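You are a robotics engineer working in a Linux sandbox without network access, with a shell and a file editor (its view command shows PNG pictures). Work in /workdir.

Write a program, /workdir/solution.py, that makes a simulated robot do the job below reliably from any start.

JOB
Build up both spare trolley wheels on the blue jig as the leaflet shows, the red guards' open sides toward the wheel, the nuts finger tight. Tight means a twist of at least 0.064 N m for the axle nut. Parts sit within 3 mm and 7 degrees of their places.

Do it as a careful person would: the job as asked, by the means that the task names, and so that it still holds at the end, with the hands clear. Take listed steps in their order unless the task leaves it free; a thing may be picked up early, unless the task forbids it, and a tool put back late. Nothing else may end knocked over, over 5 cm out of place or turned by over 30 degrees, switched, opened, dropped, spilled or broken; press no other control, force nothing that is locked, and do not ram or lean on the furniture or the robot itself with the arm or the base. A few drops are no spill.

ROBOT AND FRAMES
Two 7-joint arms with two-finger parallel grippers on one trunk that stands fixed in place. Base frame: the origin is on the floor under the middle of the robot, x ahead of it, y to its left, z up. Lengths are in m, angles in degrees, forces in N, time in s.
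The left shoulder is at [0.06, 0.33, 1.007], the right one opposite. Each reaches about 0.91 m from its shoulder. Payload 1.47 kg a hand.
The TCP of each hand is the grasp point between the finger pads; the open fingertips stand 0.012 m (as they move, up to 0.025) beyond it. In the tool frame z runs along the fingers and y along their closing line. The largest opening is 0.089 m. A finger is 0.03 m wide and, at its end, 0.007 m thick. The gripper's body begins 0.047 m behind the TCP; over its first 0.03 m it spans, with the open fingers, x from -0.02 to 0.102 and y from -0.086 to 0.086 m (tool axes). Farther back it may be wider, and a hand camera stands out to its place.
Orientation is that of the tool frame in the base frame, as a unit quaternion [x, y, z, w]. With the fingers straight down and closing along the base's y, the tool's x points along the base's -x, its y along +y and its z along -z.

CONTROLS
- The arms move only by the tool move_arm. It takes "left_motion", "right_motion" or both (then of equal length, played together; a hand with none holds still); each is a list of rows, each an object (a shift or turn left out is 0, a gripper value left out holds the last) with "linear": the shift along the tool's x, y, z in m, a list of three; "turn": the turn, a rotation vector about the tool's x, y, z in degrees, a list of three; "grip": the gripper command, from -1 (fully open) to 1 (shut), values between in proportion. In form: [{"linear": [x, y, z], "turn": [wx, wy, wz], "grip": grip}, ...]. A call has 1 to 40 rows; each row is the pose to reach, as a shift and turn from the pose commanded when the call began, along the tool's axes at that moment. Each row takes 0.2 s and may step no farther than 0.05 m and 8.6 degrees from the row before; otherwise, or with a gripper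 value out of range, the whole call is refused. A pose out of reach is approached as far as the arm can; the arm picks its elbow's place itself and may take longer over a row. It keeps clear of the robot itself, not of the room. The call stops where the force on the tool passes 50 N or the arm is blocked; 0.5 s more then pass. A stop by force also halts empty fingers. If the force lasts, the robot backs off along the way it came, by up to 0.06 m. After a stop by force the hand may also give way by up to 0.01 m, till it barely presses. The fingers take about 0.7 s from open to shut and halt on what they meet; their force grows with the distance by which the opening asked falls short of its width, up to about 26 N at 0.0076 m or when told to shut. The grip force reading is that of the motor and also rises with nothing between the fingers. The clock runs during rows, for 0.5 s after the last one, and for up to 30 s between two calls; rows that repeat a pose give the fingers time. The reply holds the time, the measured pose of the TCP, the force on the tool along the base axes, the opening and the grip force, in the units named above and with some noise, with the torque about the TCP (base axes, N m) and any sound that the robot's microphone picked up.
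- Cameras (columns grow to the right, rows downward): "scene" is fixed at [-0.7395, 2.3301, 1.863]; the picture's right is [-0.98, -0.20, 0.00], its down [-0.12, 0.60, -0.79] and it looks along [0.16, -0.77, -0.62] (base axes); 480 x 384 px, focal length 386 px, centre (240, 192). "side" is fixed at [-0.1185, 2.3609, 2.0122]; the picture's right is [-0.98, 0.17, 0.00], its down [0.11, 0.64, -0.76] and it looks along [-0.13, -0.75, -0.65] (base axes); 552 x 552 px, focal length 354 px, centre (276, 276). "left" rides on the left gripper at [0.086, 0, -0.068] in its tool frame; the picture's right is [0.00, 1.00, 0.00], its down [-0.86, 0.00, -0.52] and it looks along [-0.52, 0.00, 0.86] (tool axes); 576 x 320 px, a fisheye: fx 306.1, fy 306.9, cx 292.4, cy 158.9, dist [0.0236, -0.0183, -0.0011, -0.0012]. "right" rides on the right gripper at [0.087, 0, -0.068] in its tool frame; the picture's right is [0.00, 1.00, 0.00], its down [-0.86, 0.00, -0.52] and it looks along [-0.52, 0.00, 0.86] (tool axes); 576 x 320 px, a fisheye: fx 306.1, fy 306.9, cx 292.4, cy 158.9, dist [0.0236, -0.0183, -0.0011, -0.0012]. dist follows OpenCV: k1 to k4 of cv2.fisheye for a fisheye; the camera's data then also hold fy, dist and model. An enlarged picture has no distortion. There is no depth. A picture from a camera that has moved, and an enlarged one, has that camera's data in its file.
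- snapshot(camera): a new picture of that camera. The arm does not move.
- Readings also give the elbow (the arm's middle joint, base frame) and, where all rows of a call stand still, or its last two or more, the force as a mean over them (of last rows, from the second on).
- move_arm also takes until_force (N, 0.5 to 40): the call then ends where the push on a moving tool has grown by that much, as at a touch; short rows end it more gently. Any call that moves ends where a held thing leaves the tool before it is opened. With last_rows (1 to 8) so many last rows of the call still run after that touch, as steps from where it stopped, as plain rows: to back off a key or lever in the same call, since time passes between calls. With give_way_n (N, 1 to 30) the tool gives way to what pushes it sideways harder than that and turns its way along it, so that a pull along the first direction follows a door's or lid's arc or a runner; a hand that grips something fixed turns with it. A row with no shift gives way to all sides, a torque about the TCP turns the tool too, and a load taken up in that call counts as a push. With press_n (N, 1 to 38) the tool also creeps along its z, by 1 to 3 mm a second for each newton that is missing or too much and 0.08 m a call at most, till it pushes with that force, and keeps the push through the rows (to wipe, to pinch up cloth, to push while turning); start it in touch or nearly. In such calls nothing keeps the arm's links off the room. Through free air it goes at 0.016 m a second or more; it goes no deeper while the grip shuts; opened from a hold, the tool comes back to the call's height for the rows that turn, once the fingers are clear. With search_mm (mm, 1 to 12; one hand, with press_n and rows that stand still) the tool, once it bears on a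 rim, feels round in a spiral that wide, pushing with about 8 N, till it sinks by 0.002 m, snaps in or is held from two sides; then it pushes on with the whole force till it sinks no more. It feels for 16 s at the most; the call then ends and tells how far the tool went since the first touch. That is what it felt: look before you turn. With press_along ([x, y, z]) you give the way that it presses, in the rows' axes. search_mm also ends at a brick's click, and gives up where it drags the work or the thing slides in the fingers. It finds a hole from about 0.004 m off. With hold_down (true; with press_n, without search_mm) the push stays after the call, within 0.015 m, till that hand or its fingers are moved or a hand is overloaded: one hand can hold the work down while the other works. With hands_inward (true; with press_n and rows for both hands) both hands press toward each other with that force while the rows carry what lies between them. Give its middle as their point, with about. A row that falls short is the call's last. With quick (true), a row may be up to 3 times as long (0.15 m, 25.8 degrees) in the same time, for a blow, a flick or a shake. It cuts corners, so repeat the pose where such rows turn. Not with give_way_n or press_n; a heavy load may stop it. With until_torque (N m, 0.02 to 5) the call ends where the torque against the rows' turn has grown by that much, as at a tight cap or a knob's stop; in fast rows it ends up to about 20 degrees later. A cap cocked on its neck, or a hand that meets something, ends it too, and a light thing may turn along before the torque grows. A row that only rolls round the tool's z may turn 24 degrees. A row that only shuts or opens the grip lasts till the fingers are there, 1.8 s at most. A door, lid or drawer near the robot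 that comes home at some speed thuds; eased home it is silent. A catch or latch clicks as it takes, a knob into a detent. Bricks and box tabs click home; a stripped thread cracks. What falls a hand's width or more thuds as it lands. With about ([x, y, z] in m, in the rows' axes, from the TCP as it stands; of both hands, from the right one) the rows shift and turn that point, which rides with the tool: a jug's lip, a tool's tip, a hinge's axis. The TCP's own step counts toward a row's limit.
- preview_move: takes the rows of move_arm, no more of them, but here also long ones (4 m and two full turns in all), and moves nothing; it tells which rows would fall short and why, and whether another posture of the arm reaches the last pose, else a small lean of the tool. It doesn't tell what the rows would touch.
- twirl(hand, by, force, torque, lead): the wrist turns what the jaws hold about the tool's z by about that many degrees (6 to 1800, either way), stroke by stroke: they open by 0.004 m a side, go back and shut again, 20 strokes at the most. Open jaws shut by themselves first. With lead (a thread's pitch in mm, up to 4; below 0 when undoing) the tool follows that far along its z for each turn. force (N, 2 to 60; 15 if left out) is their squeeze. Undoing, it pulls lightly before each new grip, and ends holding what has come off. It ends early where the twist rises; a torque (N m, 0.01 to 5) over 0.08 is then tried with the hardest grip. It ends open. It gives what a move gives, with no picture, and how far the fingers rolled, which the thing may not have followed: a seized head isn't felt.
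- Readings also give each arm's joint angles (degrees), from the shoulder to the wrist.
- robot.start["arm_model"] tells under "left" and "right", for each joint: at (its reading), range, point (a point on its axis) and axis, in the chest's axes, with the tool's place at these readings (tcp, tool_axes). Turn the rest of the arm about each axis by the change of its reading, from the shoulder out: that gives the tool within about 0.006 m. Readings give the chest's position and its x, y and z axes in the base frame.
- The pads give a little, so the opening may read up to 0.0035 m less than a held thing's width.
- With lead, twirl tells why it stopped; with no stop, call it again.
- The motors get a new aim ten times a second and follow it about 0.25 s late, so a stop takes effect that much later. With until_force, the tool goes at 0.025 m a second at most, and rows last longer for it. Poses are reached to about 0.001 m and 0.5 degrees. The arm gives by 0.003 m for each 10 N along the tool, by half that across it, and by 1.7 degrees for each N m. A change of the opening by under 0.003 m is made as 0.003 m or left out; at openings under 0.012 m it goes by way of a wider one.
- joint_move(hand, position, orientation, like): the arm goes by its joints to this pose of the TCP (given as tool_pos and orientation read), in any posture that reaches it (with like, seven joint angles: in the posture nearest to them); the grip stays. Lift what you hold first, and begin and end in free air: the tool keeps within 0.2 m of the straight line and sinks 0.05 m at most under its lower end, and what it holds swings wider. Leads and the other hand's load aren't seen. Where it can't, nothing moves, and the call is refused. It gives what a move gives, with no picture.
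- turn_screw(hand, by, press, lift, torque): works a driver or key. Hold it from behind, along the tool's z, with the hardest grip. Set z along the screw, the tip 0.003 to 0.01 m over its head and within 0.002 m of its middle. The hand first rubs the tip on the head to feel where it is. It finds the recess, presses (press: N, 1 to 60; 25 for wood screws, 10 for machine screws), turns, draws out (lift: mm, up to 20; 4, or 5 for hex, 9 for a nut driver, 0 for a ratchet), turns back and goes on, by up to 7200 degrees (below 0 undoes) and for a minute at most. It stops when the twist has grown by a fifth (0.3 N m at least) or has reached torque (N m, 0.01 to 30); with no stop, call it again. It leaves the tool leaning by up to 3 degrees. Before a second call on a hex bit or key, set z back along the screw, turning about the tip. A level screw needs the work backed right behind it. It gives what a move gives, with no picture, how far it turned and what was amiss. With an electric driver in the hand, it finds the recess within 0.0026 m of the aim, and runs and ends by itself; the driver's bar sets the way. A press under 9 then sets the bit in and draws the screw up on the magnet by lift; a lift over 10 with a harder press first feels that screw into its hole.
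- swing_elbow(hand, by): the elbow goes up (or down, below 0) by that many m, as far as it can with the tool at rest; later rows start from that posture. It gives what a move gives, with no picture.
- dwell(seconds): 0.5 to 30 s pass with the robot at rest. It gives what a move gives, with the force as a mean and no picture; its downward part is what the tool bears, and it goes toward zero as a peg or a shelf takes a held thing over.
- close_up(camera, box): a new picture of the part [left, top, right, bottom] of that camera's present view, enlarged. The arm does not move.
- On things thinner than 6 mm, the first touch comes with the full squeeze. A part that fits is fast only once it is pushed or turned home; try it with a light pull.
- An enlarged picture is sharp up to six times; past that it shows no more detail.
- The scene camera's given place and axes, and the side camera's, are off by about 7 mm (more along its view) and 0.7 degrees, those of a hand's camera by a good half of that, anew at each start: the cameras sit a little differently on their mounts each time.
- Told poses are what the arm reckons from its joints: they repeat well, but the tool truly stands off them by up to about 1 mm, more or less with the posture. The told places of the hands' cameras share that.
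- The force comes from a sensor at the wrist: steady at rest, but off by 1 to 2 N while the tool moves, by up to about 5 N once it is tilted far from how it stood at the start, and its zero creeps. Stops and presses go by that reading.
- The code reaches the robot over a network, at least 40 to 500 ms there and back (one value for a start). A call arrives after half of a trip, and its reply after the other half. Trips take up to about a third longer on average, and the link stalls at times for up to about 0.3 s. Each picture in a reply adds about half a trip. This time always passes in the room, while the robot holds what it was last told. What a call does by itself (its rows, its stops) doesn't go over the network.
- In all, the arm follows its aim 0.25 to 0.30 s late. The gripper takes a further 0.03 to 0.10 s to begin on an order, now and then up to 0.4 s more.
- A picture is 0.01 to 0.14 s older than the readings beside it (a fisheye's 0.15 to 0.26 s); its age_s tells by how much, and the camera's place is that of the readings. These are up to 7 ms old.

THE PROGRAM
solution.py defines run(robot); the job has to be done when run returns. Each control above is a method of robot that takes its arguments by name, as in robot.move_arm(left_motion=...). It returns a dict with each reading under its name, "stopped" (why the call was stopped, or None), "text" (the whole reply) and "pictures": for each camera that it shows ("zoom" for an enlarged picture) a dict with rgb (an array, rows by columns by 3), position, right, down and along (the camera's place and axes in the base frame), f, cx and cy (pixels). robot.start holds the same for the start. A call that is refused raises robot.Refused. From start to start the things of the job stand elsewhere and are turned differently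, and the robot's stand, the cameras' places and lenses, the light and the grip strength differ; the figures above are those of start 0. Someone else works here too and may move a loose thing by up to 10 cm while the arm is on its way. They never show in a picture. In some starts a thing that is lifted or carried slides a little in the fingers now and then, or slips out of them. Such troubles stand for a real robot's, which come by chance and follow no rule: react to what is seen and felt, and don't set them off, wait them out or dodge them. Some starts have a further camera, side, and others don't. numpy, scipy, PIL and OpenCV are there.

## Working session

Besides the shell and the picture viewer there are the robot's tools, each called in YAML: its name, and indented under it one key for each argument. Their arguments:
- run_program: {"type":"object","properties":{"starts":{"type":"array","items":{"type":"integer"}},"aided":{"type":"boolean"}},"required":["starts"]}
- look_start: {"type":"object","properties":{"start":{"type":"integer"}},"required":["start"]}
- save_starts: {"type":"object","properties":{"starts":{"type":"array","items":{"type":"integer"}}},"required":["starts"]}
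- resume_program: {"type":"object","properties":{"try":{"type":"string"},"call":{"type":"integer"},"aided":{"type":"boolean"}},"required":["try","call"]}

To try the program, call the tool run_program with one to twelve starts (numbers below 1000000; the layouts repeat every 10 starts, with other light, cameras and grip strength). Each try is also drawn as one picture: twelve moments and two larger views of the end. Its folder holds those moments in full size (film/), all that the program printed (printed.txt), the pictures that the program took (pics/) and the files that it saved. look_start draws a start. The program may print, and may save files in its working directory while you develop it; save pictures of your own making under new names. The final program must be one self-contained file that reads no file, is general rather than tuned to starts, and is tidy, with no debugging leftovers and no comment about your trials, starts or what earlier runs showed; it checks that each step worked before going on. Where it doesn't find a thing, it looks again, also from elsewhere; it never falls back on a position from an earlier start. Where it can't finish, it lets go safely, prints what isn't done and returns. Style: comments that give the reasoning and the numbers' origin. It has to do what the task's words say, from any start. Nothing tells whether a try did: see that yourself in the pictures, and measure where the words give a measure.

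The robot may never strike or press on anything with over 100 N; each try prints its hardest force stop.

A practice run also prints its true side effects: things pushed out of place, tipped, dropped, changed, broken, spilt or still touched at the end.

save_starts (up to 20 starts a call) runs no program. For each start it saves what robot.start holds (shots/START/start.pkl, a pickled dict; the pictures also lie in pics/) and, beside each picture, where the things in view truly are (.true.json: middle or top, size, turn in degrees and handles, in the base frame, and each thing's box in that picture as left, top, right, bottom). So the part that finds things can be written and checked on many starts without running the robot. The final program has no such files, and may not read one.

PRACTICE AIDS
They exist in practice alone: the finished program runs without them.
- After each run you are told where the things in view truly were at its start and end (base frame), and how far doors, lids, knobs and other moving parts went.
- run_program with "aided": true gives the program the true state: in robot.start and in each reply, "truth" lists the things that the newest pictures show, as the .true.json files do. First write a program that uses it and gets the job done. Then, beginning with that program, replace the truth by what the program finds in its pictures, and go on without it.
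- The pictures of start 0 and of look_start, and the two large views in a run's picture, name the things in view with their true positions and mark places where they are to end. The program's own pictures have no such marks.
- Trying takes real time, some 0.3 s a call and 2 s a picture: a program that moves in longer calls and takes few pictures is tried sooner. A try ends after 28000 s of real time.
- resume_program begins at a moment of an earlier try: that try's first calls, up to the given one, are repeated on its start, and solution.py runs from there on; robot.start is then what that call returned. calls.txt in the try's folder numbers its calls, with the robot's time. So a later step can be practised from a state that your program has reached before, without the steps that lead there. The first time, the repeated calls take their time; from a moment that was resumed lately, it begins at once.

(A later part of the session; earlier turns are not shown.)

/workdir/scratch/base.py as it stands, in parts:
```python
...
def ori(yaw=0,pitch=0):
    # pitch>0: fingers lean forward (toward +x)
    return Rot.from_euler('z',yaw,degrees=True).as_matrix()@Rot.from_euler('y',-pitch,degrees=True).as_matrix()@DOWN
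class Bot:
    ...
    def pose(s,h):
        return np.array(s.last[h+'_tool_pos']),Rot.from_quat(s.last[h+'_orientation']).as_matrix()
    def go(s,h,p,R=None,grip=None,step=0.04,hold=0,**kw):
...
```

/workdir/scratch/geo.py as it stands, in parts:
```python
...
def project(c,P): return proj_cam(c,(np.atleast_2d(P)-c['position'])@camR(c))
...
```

run_program:
  starts: [0]
  aided: true

```text
start 0: the program ran to its end; ended at 84 s after 79 calls; force stops 0; side effects: none; picture: runs/004_start0/film.png
truly, at the start (base frame, m): axle bolt middle [0.605, -0.129, 0.761], turned -22.0 degrees; thread guard middle [0.595, 0.256, 0.762], turned 13.0 degrees; thread guard middle [0.679, 0.276, 0.756], turned 13.0 degrees; ball bearing middle [0.628, -0.225, 0.761], turned 10.0 degrees; ball bearing middle [0.637, -0.28, 0.761], turned 10.0 degrees; brass spacer middle [0.685, -0.215, 0.763], turned 10.0 degrees; spare wheel middle [0.81, 0.03, 0.752], turned -119.0 degrees; axle bolt middle [0.562, -0.358, 0.761], turned -72.0 degrees; thread guard middle [0.615, 0.172, 0.762], turned 13.0 degrees; thread guard middle [0.699, 0.192, 0.756], turned 13.0 degrees; ball bearing middle [0.647, -0.335, 0.761], turned 10.0 degrees; ball bearing middle [0.657, -0.39, 0.761], turned 10.0 degrees; brass spacer middle [0.695, -0.27, 0.763], turned 10.0 degrees; spare wheel middle [0.904, 0.173, 0.752], turned -93.0 degrees; axle nut middle [0.704, -0.325, 0.761], turned 10.0 degrees; axle nut middle [0.714, -0.38, 0.761], turned 10.0 degrees
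truly, at the end (base frame, m): axle bolt middle [0.605, -0.129, 0.761], turned -22.0 degrees; thread guard middle [0.595, 0.256, 0.762], turned 13.0 degrees; thread guard middle [0.679, 0.276, 0.756], turned 13.0 degrees; ball bearing middle [0.628, -0.225, 0.761], turned 10.0 degrees; ball bearing middle [0.637, -0.28, 0.761], turned 10.0 degrees; brass spacer middle [0.685, -0.215, 0.763], turned 10.0 degrees; spare wheel middle [0.81, 0.03, 0.752], turned -119.0 degrees; axle bolt middle [0.562, -0.358, 0.761], turned -72.0 degrees; thread guard middle [0.615, 0.172, 0.762], turned 13.0 degrees; thread guard middle [0.699, 0.192, 0.756], turned 13.0 degrees; ball bearing middle [0.647, -0.335, 0.761], turned 10.0 degrees; ball bearing middle [0.657, -0.39, 0.761], turned 10.0 degrees; brass spacer middle [0.695, -0.27, 0.763], turned 10.0 degrees; spare wheel middle [0.904, 0.173, 0.752], turned -93.0 degrees; axle nut middle [0.704, -0.325, 0.761], turned 10.0 degrees; axle nut middle [0.714, -0.38, 0.761], turned 10.0 degrees
rm is stretched; short by 0.015 m and 0.0 degrees; no clear posture reaches the last pose from here; it does with the tool turned by [8.0, -13.0, 0.0] degrees about the base axes)', 'truth': [{'name': 'axle bolt', 'centre': [0.605, -0.129, 0.761], 'size': [0.013, 0.015, 0.042], 'yaw': -22.0, 'tilt': 0, 'foot_top_z': [0.74, 0.782]}, {'name': 'thread guard', 'centre': [0.595, 0.256, 0.762], 'size': [0.052, 0.052, 0.009], 'yaw': 13.0, 'tilt': 0, 'foot_top_z': [0.758, 0.767]}, {'name': 'thread guard', 'centre': [0.679, 0.276, 0.756], 'size': [0.052, 0.052, 0.009], 'yaw': 13.0, 'tilt': 180, 'foot_top_z': [0.752, 0.761]}, {'name': 'ball bearing', 'centre': [0.628, -0.225, 0.761], 'size': [0.022, 0.022, 0.007], 'yaw': 10.0, 'tilt': 0, 'foot_top_z':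 [0.758, 0.765]}, {'name': 'ball bearing', 'centre': [0.637, -0.28, 0.761], 'size': [0.022, 0.022, 0.007], 'yaw': 10.0, 'tilt': 0, 'foot_top_z': [0.758, 0.765]}, {'name': 'brass spacer', 'centre': [0.685, -0.215, 0.763], 'size': [0.012, 0.012, 0.01], 'yaw': 10.0, 'tilt': 0, 'foot_top_z': [0.758, 0.768]}, {'name': 'spare wheel', 'centre': [0.81, 0.03, 0.752], 'size': [0.09, 0.09, 0.024], 'yaw': -119.0, 'tilt': 0, 'foot_top_z': [0.74, 0.764]}, {'name': 'axle bolt', 'centre': [0.562, -0.358, 0.761], 'size': [0.013, 0.015, 0.042], 'yaw': -72.0, 'tilt': 0, 'foot_top_z': [0.74, 0.782]}, {'name': 'thread guard', 'centre': [0.615, 0.172, 0.762], 'size': [0.052, 0.052, 0.009], 'yaw': 13.0, 'tilt': 0, 'foot_top_z': [0.758, 0.767]}, {'name': 'thread guard', 'centre': [0.699, 0.192, 0.756], 'size': [0.052, 0.052, 0.009], 'yaw': 13.0, 'tilt': 180, 'foot_top_z': [0.752, 0.761]}, {'name': 'ball bearing', 'centre': [0.647, -0.335, 0.761], 'size': [0.022, 0.022, 0.007], 'yaw': 10.0, 'tilt': 0, 'foot_top_z': [0.758, 0.765]}, {'name': 'ball bearing', 'centre': [0.657, -0.39, 0.761], 'size': [0.022, 0.022, 0.007], 'yaw': 10.0, 'tilt': 0, 'foot_top_z': [0.758, 0.765]}, {'name': 'brass spacer', 'centre': [0.695, -0.27, 0.763], 'size': [0.012, 0.012, 0.01], 'yaw': 10.0, 'tilt': 0, 'foot_top_z': [0.758, 0.768]}, {'name': 'spare wheel', 'centre': [0.904, 0.173, 0.752], 'size': [0.09, 0.09, 0.024], 'yaw': -93.0, 'tilt': 0, 'foot_top_z': [0.74, 0.764]}, {'name': 'axle nut', 'centre': [0.704, -0.325, 0.761], 'size': [0.013, 0.015, 0.006], 'yaw': 10.0, 'tilt': 0, 'foot_top_z': [0.758, 0.764]}, {'name': 'axle nut', 'centre': [0.714, -0.38, 0.761], 'size': [0.013, 0.015, 0.006], 'yaw': 10.0, 'tilt': 0, 'foot_top_z': [0.758, 0.764]}], 'pictures': {}}
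```

```bash
cd /workdir/runs/004_start0; cut -c1-230 printed.txt | grep -v '^left_[fte]\|^chest\|^right_[te]' | tail -n +14; python3 -c "
import cv2,numpy as np
L=lambda n:cv2.imread(n+'_right.png')
a=np.vstack([np.hstack([L('g-1'),L('g0')]),np.hstack([L('g0.5'),L('g0.8')]),np.hstack([L('g1'),L('sock')])])
cv2.imwrite('../../scratch/a.png',a)
"
```

```text
left_grasp_force: 0.0
left_joint angles: [22.1, 0.7, -12.2, 119.0, 0.1, 60.4, 9.9]
right_orientation: [1.0, 0.0, -0.001, 0.0]
right_force: [-0.1, -0.3, 0.1]
right_opening: 0.0887
right_grasp_force: 0.1
right_joint angles: [17.3, 6.2, -8.4, 112.5, 1.1, 61.6, 8.4]
right go [ 0.55 -0.2   0.8 ] -> [0.5497, -0.1998, 0.7998] [1.0, -0.001, 0.001, 0.0] F [0.1, -0.5, -0.1] op 0.0887 [19.9, 20.9, -5.1, 119.8, 2.8, 39.3, 13.0] None 9.4 []
step (0, 0, 0) (0, 0, 0) 0 got [ 0.1 -0.  -0.1] [ 0.    0.   -0.11] [0.5, -0.4, 0.0] 10.2 None
step (0, 0, 0) (0, 0, 0) 0 got [0. 0. 0.] [0. 0. 0.] [0.5, -0.5, 0.0] 11.0 None
step (0, 0, 0) (0, 0, 0) 0 got [0. 0. 0.] [0. 0. 0.] [0.4, -0.4, 0.0] 11.8 None
step (0.0003, 0, 0) (0, 0, 0) 0 got [0.  0.1 0. ] [0. 0. 0.] [0.4, -0.6, -0.1] 12.6 None
step (0.0003, 0, 0) (0, 0, 0) 0 got [ 1.3 -0.3  0. ] [0. 0. 0.] [0.3, -0.2, 0.0] 13.4 None
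step (0.0003, 0, 0) (0, 0, 0) 0 got [-0.1  0.   0.1] [0. 0. 0.] [0.3, -0.2, 0.1] 14.2 None
step (0.0003, 0, 0) (0, 0, 0) 0 got [0. 0. 0.] [0. 0. 0.] [0.3, -0.2, 0.0] 15.0 None
step (-0.0003, 0, 0) (0, 0, 0) 0 got [0. 0. 0.] [0. 0. 0.] [0.3, -0.1, 0.2] 15.8 None
step (-0.0003, 0, 0) (0, 0, 0) 0 got [ 0.  -0.1  0. ] [0. 0. 0.] [0.3, 0.0, 0.1] 16.6 None
step (-0.0003, 0, 0) (0, 0, 0) 0 got [-1.2  0.4 -0.3] [0. 0. 0.] [0.4, 0.0, -0.1] 17.4 None
step (-0.0003, 0, 0) (0, 0, 0) 0 got [0.1 0.  0. ] [0. 0. 0.] [0.5, 0.0, -0.1] 18.2 None
step (0, 0.0003, 0) (0, 0, 0) 0 got [-0.1  0.  -0. ] [0. 0. 0.] [0.3, -0.1, -0.1] 18.9 None
step (0, 0.0003, 0) (0, 0, 0) 0 got [0.3 1.  0.2] [-0.   -0.    0.11] [0.2, 0.4, 0.0] 19.7 None
step (0, 0.0003, 0) (0, 0, 0) 0 got [-0.1 -0.2 -0. ] [ 0.    0.   -0.11] [0.1, 0.3, 0.0] 20.5 None
step (0, 0.0003, 0) (0, 0, 0) 0 got [0. 0. 0.] [0. 0. 0.] [0.2, 0.4, 0.0] 21.3 None
step (0, -0.0003, 0) (0, 0, 0) 0 got [0. 0. 0.] [0. 0. 0.] [0.2, 0.6, 0.0] 22.1 None
step (0, -0.0003, 0) (0, 0, 0) 0 got [0. 0. 0.] [0. 0. 0.] [0.1, 0.5, -0.1] 22.9 None
step (0, -0.0003, 0) (0, 0, 0) 0 got [0. 0. 0.] [0. 0. 0.] [0.1, 0.4, 0.0] 23.7 None
step (0, -0.0003, 0) (0, 0, 0) 0 got [-0.4 -1.1 -0. ] [0. 0. 0.] [0.0, 0.1, 0.1] 24.5 None
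step (0, 0, 0.01) (0, 0, 0) 0 got [0.2 0.1 9.7] [0. 0. 0.] [0.1, 0.0, 0.3] 25.3 None
step (0, 0, 0) (0, 0, 0) 3 got [-0.1  0.  -0. ] [0. 0. 0.] [0.1, 0.1, 0.4] 26.7 None
step (0, 0, -0.01) (0, 0, 0) 3 got [  0.3   0.1 -10. ] [0. 0. 0.] [0.2, -0.2, 0.0] 28.1 None
step (0, 0, 0.01) (0, 0, 0) 0 got [-0.5 -0.1 10.5] [0. 0. 0.] [0.5, 0.4, 0.2] 28.9 None
step (0, 0, 0) (0, 0, 0) 3 got [ 0.  -0.1 -0.3] [0. 0. 0.] [0.3, 0.2, 0.1] 30.3 None
step (0, 0, -0.01) (0, 0, 0) 3 got [  0.4   0.2 -10. ] [0. 0. 0.] [-0.2, 0.2, 0.0] 31.8 None
step (0.02, 0.02, 0) (0, 0, 0) 0 got [20.1 19.3  0.4] [ 0.11 -0.11  0.  ] [-0.1, -0.1, -0.1] 32.6 None
step (0, 0, 0) (0, 0, 0) 3 got [ 0.   0.5 -0.3] [-0.11  0.11 -0.  ] [0.4, 0.0, -0.1] 34.0 None
step (-0.02, -0.02, 0) (0, 0, 0) 3 got [-20.  -19.5  -0.3] [-0.   -0.    0.11] [0.4, -0.4, -0.3] 35.4 None
step (0.02, 0.02, 0) (0, 0, 0) 0 got [19.5 19.3  0.1] [ 0.11 -0.11 -0.23] [0.3, 0.3, -0.1] 36.2 None
step (0, 0, 0) (0, 0, 0) 3 got [-0.1  0.7 -0.2] [-0.11  0.11  0.11] [0.2, 0.0, 0.1] 37.8 None
step (-0.02, -0.02, 0) (0, 0, 0) 3 got [-18.8 -19.7   0.1] [-0.   -0.    0.11] [0.1, 0.0, -0.1] 39.3 None
right go [ 0.55  -0.2    0.772] -> [0.5492, -0.1994, 0.7716] [1.0, 0.0, 0.001, 0.0] F [0.2, 0.3, 0.2] op 0.0887 [19.3, 24.3, -4.4, 120.3, 3.1, 35.4, 12.8] None 41.7 []
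TOUCH -1 0.0887 [0.5493, -0.1994, 0.7522] [0.1, -0.5, 0.6] 0.1 stopped in row 12 (right hand): the force on the tool changed by as much as was asked; the commanded pose now lies on the row's line, as far along as the tool got 44.7
right go [ 0.55  -0.2    0.785] -> [0.5501, -0.2004, 0.7846] [1.0, -0.001, 0.0, 0.0] F [0.3, -0.2, 0.1] op 0.0887 [19.2, 22.8, -4.5, 120.0, 2.9, 37.3, 12.9] None 45.5 []
right go [ 0.55  -0.2    0.772] -> [0.5496, -0.1991, 0.7725] [1.0, -0.001, 0.001, 0.0] F [0.0, 0.1, -0.1] op 0.0668 [19.2, 24.3, -4.3, 120.2, 3.0, 35.6, 12.9] None 47.8 []
TOUCH -0.5 0.0668 [0.5497, -0.1994, 0.7595] [0.5, 0.4, 0.5] 0.1 stopped in row 9 (right hand): the force on the tool changed by as much as was asked; the commanded pose now lies on the row's line, as far along as the tool got 50.1
right go [ 0.55  -0.2    0.785] -> [0.5498, -0.2007, 0.785] [1.0, 0.004, 0.0, 0.0] F [0.0, 0.1, 0.4] op 0.0668 [19.0, 22.7, -4.3, 120.0, 2.8, 37.4, 12.4] None 51.0 []
right go [ 0.55  -0.2    0.772] -> [0.5507, -0.1994, 0.7728] [1.0, -0.001, -0.001, 0.0] F [0.4, 0.5, 0.3] op 0.0439 [19.0, 24.5, -4.2, 119.8, 3.0, 35.9, 12.9] None 53.3 []
TOUCH 0 0.0439 [0.5504, -0.1996, 0.7637] [0.3, -0.3, 0.6] 0.1 stopped in row 7 (right hand): the force on the tool changed by as much as was asked; the commanded pose now lies on the row's line, as far along as the tool got 55.2
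right go [ 0.55  -0.2    0.785] -> [0.5495, -0.2003, 0.7844] [1.0, -0.002, 0.001, -0.001] F [0.5, 0.4, -0.1] op 0.0439 [19.0, 22.7, -4.3, 120.2, 2.8, 37.1, 13.0] None 56.0 []
right go [ 0.55  -0.2    0.772] -> [0.5503, -0.2001, 0.7721] [1.0, -0.001, 0.001, -0.001] F [0.5, -0.6, 0.0] op 0.022 [18.9, 24.4, -4.1, 120.1, 3.0, 35.5, 12.8] None 58.3 []
TOUCH 0.5 0.022 [0.5499, -0.2003, 0.7653] [0.2, -0.4, 0.5] 0.0 stopped in row 5 (right hand): the force on the tool changed by as much as was asked; the commanded pose now lies on the row's line, as far along as the tool got 60.0
right go [ 0.55  -0.2    0.785] -> [0.5501, -0.1999, 0.7849] [1.0, 0.004, 0.0, -0.001] F [0.6, 0.0, -0.1] op 0.022 [18.9, 22.8, -4.1, 119.9, 2.7, 37.3, 12.6] None 60.8 []
right go [ 0.55  -0.2    0.772] -> [0.5501, -0.1995, 0.7717] [1.0, -0.002, -0.004, 0.0] F [0.4, -0.1, 0.0] op 0.0079 [18.8, 24.7, -4.0, 119.6, 3.0, 36.3, 12.9] None 63.0 []
TOUCH 0.8 0.0079 [0.5501, -0.1997, 0.7653] [0.5, 0.0, 0.1] 0.1 stopped in row 5 (right hand): the force on the tool changed by as much as was asked; the commanded pose now lies on the row's line, as far along as the tool got 64.7
right go [ 0.55  -0.2    0.785] -> [0.5496, -0.2005, 0.7845] [1.0, -0.001, 0.002, 0.003] F [0.2, 0.3, 0.0] op 0.0079 [19.3, 22.7, -4.4, 120.1, 2.1, 37.2, 13.7] None 65.5 []
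right go [ 0.55  -0.2    0.772] -> [0.5501, -0.1995, 0.7724] [1.0, 0.003, 0.001, -0.001] F [0.2, 0.1, -0.2] op 0.0 [18.7, 24.3, -3.8, 120.1, 2.9, 35.5, 12.5] None 68.0 []
TOUCH 1 0.0 [0.5497, -0.1997, 0.7643] [0.6, 0.4, 0.2] 21.0 stopped in row 6 (right hand): the force on the tool changed by as much as was asked; the commanded pose now lies on the row's line, as far along as the tool got 69.8
t: 69.8
left_orientation: [1.0, -0.001, -0.001, -0.001]
left_opening: 0.0887
left_grasp_force: 0.1
left_joint angles: [22.1, 0.6, -12.2, 119.1, 0.0, 60.4, 9.8]
right_orientation: [1.0, 0.003, 0.0, -0.001]
right_force: [0.6, 0.4, 0.2]
right_opening: 0.0
right_grasp_force: 21.0
right_joint angles: [18.6, 25.3, -3.8, 120.2, 2.9, 34.5, 12.5]
right joints allow a turn about the tool's z of: [200.0, -230.0]
stopped in row 6 (right hand): the force on the tool changed by as much as was asked; the commanded pose now lies on the row's line, as far along as the tool got
right go [ 0.55  -0.2    0.785] -> [0.5494, -0.2001, 0.7849] [1.0, -0.002, 0.001, -0.001] F [0.5, -0.2, -0.1] op 0.0 [18.8, 22.6, -4.0, 120.2, 2.6, 37.2, 13.1] None 70.7 []
right go [ 0.55 -0.2   0.88] -> [0.5502, -0.2001, 0.8803] [1.0, -0.001, 0.001, -0.001] F [0.8, 0.3, -0.3] op 0.0 [19.0, 12.6, -4.4, 116.2, 1.3, 51.1, 14.0] None 72.0 []
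right go [0.68 0.03 0.86] -> [0.6787, 0.0305, 0.8579] [0.965, 0.261, -0.002, 0.001] F [0.4, -0.3, -0.3] op 0.0 [29.6, 69.8, 2.7, 25.4, -2.6, 85.1, 0.6] None 74.3 []
right go [0.68 0.03 0.86] -> [0.6802, 0.0291, 0.8613] [0.967, 0.256, 0.001, 0.001] F [0.1, -0.2, 0.0] op 0.0 [29.7, 72.9, 2.7, 19.2, -2.6, 87.9, 0.8] None 75.1 []
right go [0.68 0.03 0.83] -> [0.68, 0.0307, 0.8297] [0.965, 0.262, 0.0, 0.001] F [0.6, 0.1, -0.2] op 0.0 [29.5, 67.2, 2.3, 34.8, -2.2, 78.1, 0.4] None 76.0 []
right go [0.68 0.03 0.83] -> [0.6801, 0.0305, 0.8292] [0.966, 0.258, 0.0, 0.001] F [-0.1, -0.3, -0.2] op 0.0 [29.5, 67.1, 2.2, 35.1, -2.2, 77.9, 0.9] None 76.8 []
right go [0.68 0.03 0.8 ] -> [0.6798, 0.0299, 0.8002] [0.966, 0.258, 0.0, -0.004] F [-0.6, -0.2, 0.0] op 0.0 [29.1, 67.1, 2.5, 39.8, -2.0, 73.0, 0.7] None 77.8 []
right go [0.68 0.03 0.8 ] -> [0.6799, 0.0301, 0.8004] [0.966, 0.258, 0.0, 0.001] F [0.2, -0.3, 0.1] op 0.0 [29.4, 67.6, 2.2, 39.0, -2.2, 73.5, 0.9] None 78.6 []
step (0.001, 0, 0) (0, 0, 0) 0 got [0.8 0.4 0.6] [ 0.03 -0.11 -0.  ] [0.5, -0.4, 0.1] 79.4 None
step (0.001, 0, 0) (0, 0, 0) 0 got [ 1.4  0.5 -0.7] [-0.03  0.11  0.  ] [0.3, -0.1, 0.1] 80.2 None
step (0.001, 0, 0) (0, 0, 0) 0 got [ 1.1 -0.7  0.2] [ 0.03 -0.11 -0.  ] [0.3, 0.0, 0.2] 81.0 None
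step (-0.001, 0, 0) (0, 0, 0) 0 got [-1.3  0.8 -0.4] [-0.03  0.11  0.  ] [-0.1, -0.5, 0.2] 81.8 None
step (-0.001, 0, 0) (0, 0, 0) 0 got [-0.7 -0.8  0.6] [ 0.03 -0.11 -0.  ] [0.2, -0.1, 0.1] 82.7 None
step (-0.001, 0, 0) (0, 0, 0) 0 got [-0.5 -0.2 -0.6] [-0.03  0.11  0.  ] [0.1, 0.3, -0.2] 83.4 None
{'stopped': None, 'text': 'right hand would fall short: row 1 (row 1: the arm is stretched; short by 0.015 m and 0.0 degrees; no clear posture reaches the last pose from here; it does with the tool turned by [8.0, -13.0, 0.0] degr
```

View /workdir/scratch/a.png

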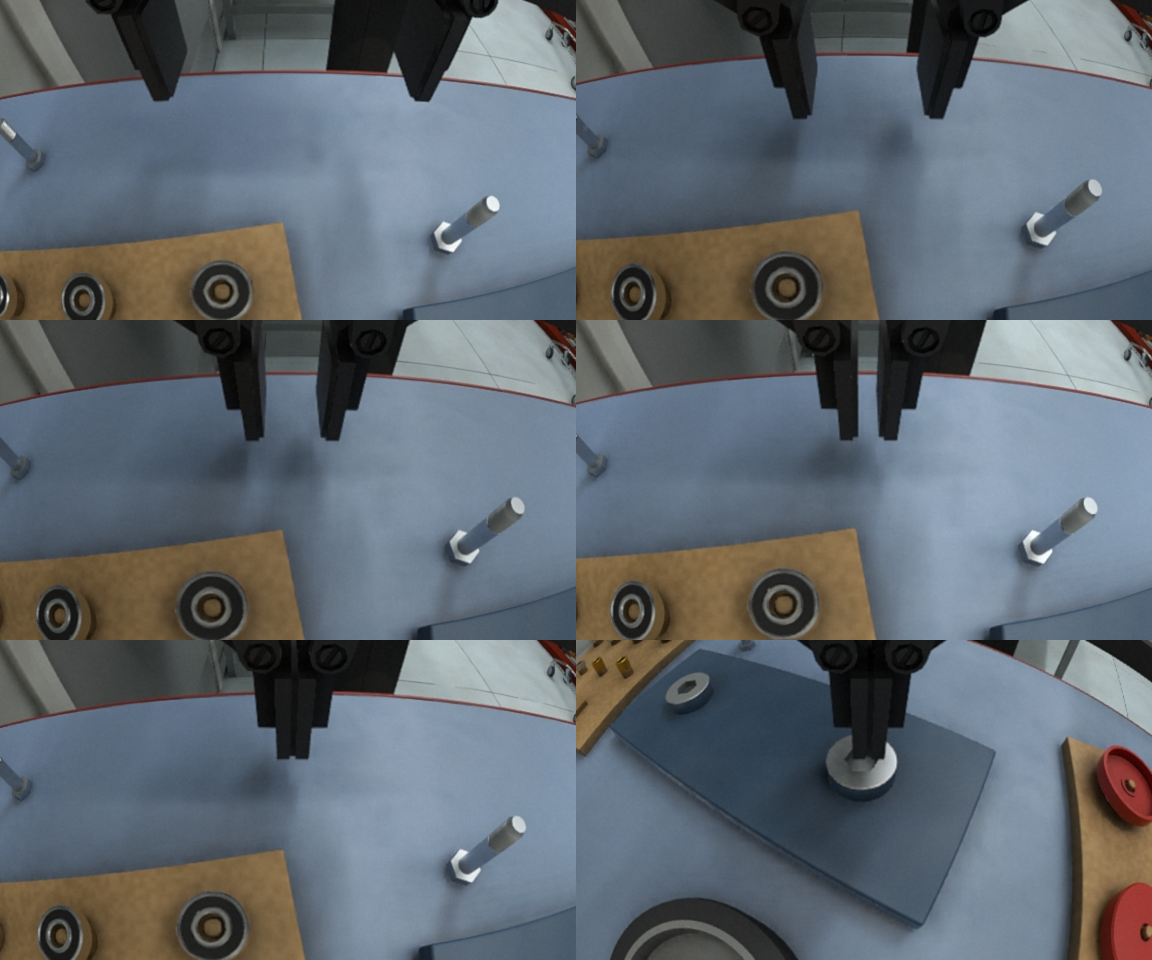

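```bash
cd /workdir
cat scratch/base.py > solution.py; grep -v '^import\|^from' scratch/geo.py >> solution.py; cat >> solution.py <<'E'
def q(R): return Rot.from_matrix(R).as_quat().tolist()
def run(robot):
    b=Bot(robot); log=[]
    b.last=robot.joint_move(hand='right',position=[0.55,-0.25,0.95],orientation=q(ori(180)),like=[10,15,0,95,0,80,10])
    b.last=robot.joint_move(hand='left',position=[0.52,0.25,0.95],orientation=q(ori(180)),like=[10,15,0,95,0,80,10])
    cams={}
    def cam(h):
        if h not in cams: cams[h]=robot.snapshot(camera=h)['pictures'][h]
        c=dict(cams[h]); p,R=b.pose(h)
        c['position']=p+R@np.array([0.0865,0,-0.068]); M=R@np.array([[0,1,0],[-0.856,0,-0.517],[-0.517,0,0.856]]).T
        c['right'],c['down'],c['along']=M.T
        return c
    def zoom(h,P,half,name):
        u,v=project(cam(h),P)[0]
        u=np.clip(u,half,576-half); v=np.clip(v,half,320-half)
        r=robot.close_up(camera=h,box=[int(u-half),int(v-half),int(u+half),int(v+half)])
        log.append(dict(name=name,h=h,pic=r['pictures']['zoom'],state={k:v for k,v in b.last.items() if k not in('pictures','truth','text')},P=P,box=(int(u-half),int(v-half),2*half)))
        cv2.imwrite(f'z{len(log)-1:02d}_{name}.png',r['pictures']['zoom']['rgb'][:,:,::-1])
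    def view(h,P,yaw,off,half,name,pitch=0):
        R=ori(yaw,pitch)
        b.go(h,np.array(P)-R@np.array(off),R,hold=2)
        zoom(h,P,half,name)
    B=[0.637,-0.28,0.765]
    b.go('right',[0.6,-0.28,0.86])
    for yaw,off in ((180,(0,0,0.04)),(180,(0.04,0,0.04)),(180,(0.04,0.04,0.04)),(180,(0.04,-0.04,0.04)),(180,(0.08,0,0.05)),(180,(0,0,0.09)),(240,(0,0,0.04)),(300,(0,0,0.04)),(240,(0.03,0,0.04)),(180,(0,0,0.06)),(120,(0,0,0.04)),(60,(0,0,0.04)),(120,(0.03,0,0.04))):
        view('right',B,yaw,off,48,'bearing')
    b.go('right',[0.6,-0.28,0.86],ori(180))
    for P,n in (([0.695,-0.27,0.768],'spacer'),([0.704,-0.325,0.764],'nut'),([0.605,-0.129,0.765],'bolt'),([0.68,-0.10,0.76],'socket')):
        b.go('right',[P[0],P[1],0.84],ori(180))
        view('right',P,180,(0,0,0.05),60,n)
        view('right',P,180,(0.06,0,0.05),60,n)
        view('right',P,120,(0.0,0,0.05),60,n)
    b.go('right',[0.7,-0.05,0.86],ori(180))
    W=[0.81,0.03,0.764]
    view('right',W,205,(0.0,0,0.09),110,'wheel',-40)
    view('right',W,205,(0.05,0,0.08),110,'wheel',-40)
    view('right',W,205,(0.0,0,0.05),60,'wheel',-40)
    b.go('right',[0.55,-0.2,0.90],ori(180))
    for P,n in (([0.615,0.172,0.767],'guardup'),([0.699,0.192,0.761],'guarddown')):
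        b.go('left',[P[0],P[1],0.85],ori(180))
        view('left',P,180,(0,0,0.05),85,n)
        view('left',P,180,(0.06,0,0.05),85,n)
        view('left',P,120,(0,0,0.05),85,n)
    # fingers of the left hand seen by the right camera
    b.go('left',[0.55,0.12,0.92],ori(180),grip=0.3)
    b.go('right',[0.55,-0.1,0.95],ori(180))
    b.go('right',[0.55,-0.02,0.92],ori(90,30),hold=2)
    zoom('right',[0.55,0.12,0.92],100,'finger')
    b.go('left',[0.55,0.12,0.92],ori(270),hold=2)
    zoom('right',[0.55,0.12,0.92],100,'finger')
    for g in (1,0.5,0):
        b.last=robot.move_arm(right_motion=[dict(grip=g)]*4)
        p,R=b.pose('right')
        zoom('right',p+R@[0.01,0,0.015],80,'own')
    pickle.dump(log,open('log.pkl','wb'))
E
```

```text
(no output)
```

run_program:
  starts: [0]
  aided: true

```text
start 0: the program ran to its end; ended at 114 s after 94 calls; force stops 0; side effects: none; picture: runs/005_start0/film.png
truly, at the start (base frame, m): axle bolt middle [0.605, -0.129, 0.761], turned -22.0 degrees; thread guard middle [0.595, 0.256, 0.762], turned 13.0 degrees; thread guard middle [0.679, 0.276, 0.756], turned 13.0 degrees; ball bearing middle [0.628, -0.225, 0.761], turned 10.0 degrees; ball bearing middle [0.637, -0.28, 0.761], turned 10.0 degrees; brass spacer middle [0.685, -0.215, 0.763], turned 10.0 degrees; spare wheel middle [0.81, 0.03, 0.752], turned -119.0 degrees; axle bolt middle [0.562, -0.358, 0.761], turned -72.0 degrees; thread guard middle [0.615, 0.172, 0.762], turned 13.0 degrees; thread guard middle [0.699, 0.192, 0.756], turned 13.0 degrees; ball bearing middle [0.647, -0.335, 0.761], turned 10.0 degrees; ball bearing middle [0.657, -0.39, 0.761], turned 10.0 degrees; brass spacer middle [0.695, -0.27, 0.763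], turned 10.0 degrees; spare wheel middle [0.904, 0.173, 0.752], turned -93.0 degrees; axle nut middle [0.704, -0.325, 0.761], turned 10.0 degrees; axle nut middle [0.714, -0.38, 0.761], turned 10.0 degrees
truly, at the end (base frame, m): axle bolt middle [0.605, -0.129, 0.761], turned -22.0 degrees; thread guard middle [0.595, 0.256, 0.762], turned 13.0 degrees; thread guard middle [0.679, 0.276, 0.756], turned 13.0 degrees; spare wheel middle [0.81, 0.03, 0.752], turned -119.0 degrees; thread guard middle [0.615, 0.172, 0.762], turned 13.0 degrees; thread guard middle [0.699, 0.192, 0.756], turned 13.0 degrees; spare wheel middle [0.904, 0.173, 0.752], turned -93.0 degrees; wheel jig middle [0.685, -0.035, 0.752], turned -90.0 degrees; guard board middle [0.647, 0.224, 0.752], turned -77.0 degrees; axle parts board middle [0.699, -0.298, 0.751], turned -80.0 degrees; pink box inner wall middle [0.675, 0.472, 0.741], turned to 0.0 degrees (shut 90.0, open 0.0); pink box wall top middle [0.675, 0.499, 0.741], turned to -0.0 degrees (shut 90.0, open 0.0); pink box left front ear middle [0.564, 0.526, 0.741], turned to -0.0 degrees (shut 90.0, open 0.0)
truly, parts that move: pink box inner wall turns from 90 (shut) to 0 (open) degrees: 0 at the start, 0 to 0 on the way, 0 at the end; pink box wall top turns from 90 (shut) to 0 (open) degrees: -0 at the start, -0 to -0 on the way, -0 at the end; pink box left front ear turns from 90 (shut) to 0 (open) degrees: -0 at the start, -0 to -0 on the way, -0 at the end
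291, -0.0079, 0.7939] [0.917, 0.204, 0.335, -0.077] F [-0.3, 0.0, -0.1] op 0.0887 [25.9, 49.2, -0.3, 93.5, -0.6, -2.8, 1.4] None 76.9 []
right go [0.7809 0.0164 0.8023] -> [0.7806, 0.0165, 0.8024] [0.917, 0.205, 0.335, -0.073] F [0.1, -0.2, 0.2] op 0.0887 [26.2, 58.4, -0.8, 73.9, -0.6, 7.5, 1.5] None 78.4 []
right go [ 0.55 -0.2   0.9 ] -> [0.55, -0.2004, 0.8997] [1.0, -0.001, 0.003, 0.0] F [0.6, -0.1, 0.4] op 0.0887 [23.1, 11.0, -8.7, 115.1, 1.9, 53.7, 13.5] None 81.1 []
left go [0.615 0.172 0.85 ] -> [0.6156, 0.1724, 0.8517] [1.0, 0.0, 0.002, 0.002] F [-0.1, -0.1, 0.2] op 0.0887 [23.1, 27.5, -8.5, 100.0, 5.1, 52.7, 12.5] None 83.3 []
left go [0.615 0.172 0.817] -> [0.6148, 0.1724, 0.8163] [1.0, 0.0, -0.002, -0.002] F [0.0, -0.5, 0.1] op 0.0887 [23.0, 30.8, -8.1, 101.0, 5.4, 48.8, 12.4] None 85.2 []
left go [0.555 0.172 0.817] -> [0.555, 0.1718, 0.816] [1.0, 0.0, 0.0, 0.004] F [0.2, 0.4, 0.0] op 0.0887 [25.2, 21.2, -7.9, 116.3, 4.7, 42.7, 14.3] None 86.9 []
left go [0.615 0.172 0.817] -> [0.6152, 0.1722, 0.8181] [0.866, -0.499, -0.001, -0.004] F [-0.2, 0.0, -0.3] op 0.0887 [13.9, 30.3, 2.4, 101.1, -2.1, 48.6, -42.5] None 89.6 []
left go [0.699 0.192 0.85 ] -> [0.6996, 0.1914, 0.849] [1.0, 0.001, -0.001, -0.001] F [0.0, -0.2, 0.4] op 0.0887 [17.9, 43.5, -8.4, 74.2, 6.5, 62.9, 9.0] None 92.0 []
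left go [0.699 0.192 0.811] -> [0.6982, 0.1923, 0.8118] [1.0, -0.001, 0.002, 0.003] F [0.4, 0.0, 0.2] op 0.0887 [17.6, 45.5, -7.8, 77.0, 6.9, 57.7, 8.4] None 93.2 []
left go [0.639 0.192 0.811] -> [0.6386, 0.192, 0.8104] [1.0, -0.001, 0.0, -0.003] F [0.3, -0.1, 0.0] op 0.0887 [22.2, 34.6, -10.4, 96.1, 7.4, 50.0, 8.8] None 94.8 []
left go [0.699 0.192 0.811] -> [0.6997, 0.1922, 0.8111] [0.867, -0.499, 0.0, 0.005] F [0.0, -0.3, 0.0] op 0.0887 [10.6, 46.0, 2.0, 75.8, -1.1, 58.3, -47.2] None 97.5 []
left go [0.55 0.12 0.92] -> [0.5491, 0.1187, 0.9194] [1.0, 0.001, 0.003, -0.003] F [0.3, -0.3, 0.3] op 0.0308 [28.6, 14.4, -5.5, 107.0, 1.1, 58.5, 22.7] None 100.0 []
right go [ 0.55 -0.1   0.95] -> [0.5505, -0.1003, 0.95] [1.0, -0.001, -0.003, 0.002] F [0.3, -0.2, -0.7] op 0.0887 [29.0, 14.8, -4.3, 101.2, 1.2, 64.4, 24.4] None 101.2 []
right go [ 0.55 -0.02  0.92] -> [0.5497, -0.02, 0.9208] [-0.682, 0.683, 0.187, 0.186] F [0.5, -0.2, -0.3] op 0.0887 [29.1, 16.2, -5.4, 110.0, 40.8, 48.3, 87.8] None 104.6 []
left go [0.55 0.12 0.92] -> [0.5504, 0.1196, 0.9196] [0.707, 0.707, -0.001, -0.001] F [0.0, 0.0, 0.2] op 0.0308 [36.1, 15.0, -14.2, 106.5, 4.3, 59.1, 110.2] None 108.1 []
```

```bash
cd /workdir; cat > scratch/mont2.py <<'E'
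import sys,cv2,numpy as np,glob,os
out,cols,sz=sys.argv[1],int(sys.argv[2]),int(sys.argv[3]); fs=sys.argv[4:]
ims=[]
for f in fs:
    a=cv2.imread(f); s=sz/max(a.shape[:2]); a=cv2.resize(a,None,fx=s,fy=s,interpolation=cv2.INTER_AREA)
    cv2.putText(a,os.path.basename(f)[:-4][:28],(4,14),0,0.45,(0,255,255),1); ims.append(a)
H=max(i.shape[0] for i in ims)
ims=[cv2.copyMakeBorder(i,0,H-i.shape[0],0,sz-i.shape[1],0) for i in ims]
while len(ims)%cols: ims.append(np.zeros_like(ims[0]))
cv2.imwrite(out,np.vstack([np.hstack(ims[i:i+cols]) for i in range(0,len(ims),cols)]))
E
cd runs/005_start0; python3 ../../scratch/mont2.py ../../scratch/a.png 4 384 z00* z04* z13* z14* z16* z17* z19* z20* z21* z22* z23* z24*;  python3 ../../scratch/mont2.py ../../scratch/b.png 4 384 z25* z26* z27* z28* z29* z31* z32* z34* z35* z36* z37* z38*; python3 -c "
import pickle
for e in pickle.load(open('log.pkl','rb')): print(e['name'],e['box'],e['pic']['f'],e['pic']['cx'],e['pic']['cy'],e['pic']['rgb'].shape,end=' | ')
"
```

```text
bearing (245, 151, 96) 1773.4 284.3 47.3 (576, 576, 3) | bearing (243, 69, 96) 1773.4 296.1 539.0 (576, 576, 3) | bearing (345, 70, 96) 1566.5 -271.8 520.8 (576, 576, 3) | bearing (144, 69, 96) 1566.5 846.6 526.8 (576, 576, 3) | bearing (244, 0, 96) 1583.8 290.3 904.8 (576, 576, 3) | bearing (243, 98, 96) 1800.6 296.6 365.9 (576, 576, 3) | bearing (245, 151, 96) 1773.4 284.3 47.3 (576, 576, 3) | bearing (243, 150, 96) 1775.8 296.5 53.0 (576, 576, 3) | bearing (244, 93, 96) 1795.6 290.2 395.7 (576, 576, 3) | bearing (243, 126, 96) 1798.1 296.3 196.6 (576, 576, 3) | bearing (243, 150, 96) 1775.8 296.5 53.0 (576, 576, 3) | bearing (243, 150, 96) 1775.8 296.5 53.0 (576, 576, 3) | bearing (244, 94, 96) 1795.6 290.2 390.1 (576, 576, 3) | spacer (232, 126, 120) 1413.7 289.7 156.5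 (576, 576, 3) | spacer (232, 0, 120) 1289.2 289.8 740.0 (576, 576, 3) | spacer (233, 124, 120) 1416.8 284.6 165.9 (576, 576, 3) | nut (231, 125, 120) 1415.2 294.5 161.0 (576, 576, 3) | nut (233, 0, 120) 1289.2 284.9 740.0 (576, 576, 3) | nut (232, 126, 120) 1413.7 289.7 156.5 (576, 576, 3) | bolt (232, 126, 120) 1413.7 289.7 156.5 (576, 576, 3) | bolt (234, 0, 120) 1288.0 280.1 739.8 (576, 576, 3) | bolt (234, 126, 120) 1415.2 279.9 156.3 (576, 576, 3) | socket (234, 125, 120) 1415.2 279.9 161.0 (576, 576, 3) | socket (231, 0, 120) 1288.0 294.4 739.8 (576, 576, 3) | socket (232, 125, 120) 1415.2 290.0 161.0 (576, 576, 3) | wheel (181, 33, 220) 725.1 291.7 332.7 (576, 576, 3) | wheel (182, 0, 220) 698.4 289.1 422.0 (576, 576, 3) | wheel (232, 125, 120) 1415.2 290.0 161.0 (576, 576, 3) | guardup (208, 101, 170) 967.9 285.6 193.1 (576, 576, 3) | guardup (205, 0, 170) 922.2 296.4 539.7 (576, 576, 3) | guardup (208, 99, 170) 969.4 285.6 199.9 (576, 576, 3) | guarddown (207, 99, 170) 969.4 289.1 199.9 (576, 576, 3) | guarddown (207, 0, 170) 921.5 289.2 539.1 (576, 576, 3) | guarddown (207, 101, 170) 967.9 289.1 193.1 (576, 576, 3) | finger (192, 120, 200) 772.4 289.0 107.3 (576, 576, 3) | finger (192, 120, 200) 772.4 289.0 107.3 (576, 576, 3) | own (212, 140, 160) 1003.3 289.4 66.2 (576, 576, 3) | own (212, 140, 160) 1003.3 289.4 66.2 (576, 576, 3) | own (212, 140, 160) 1003.3 289.4 66.2 (576, 576, 3) | 
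```

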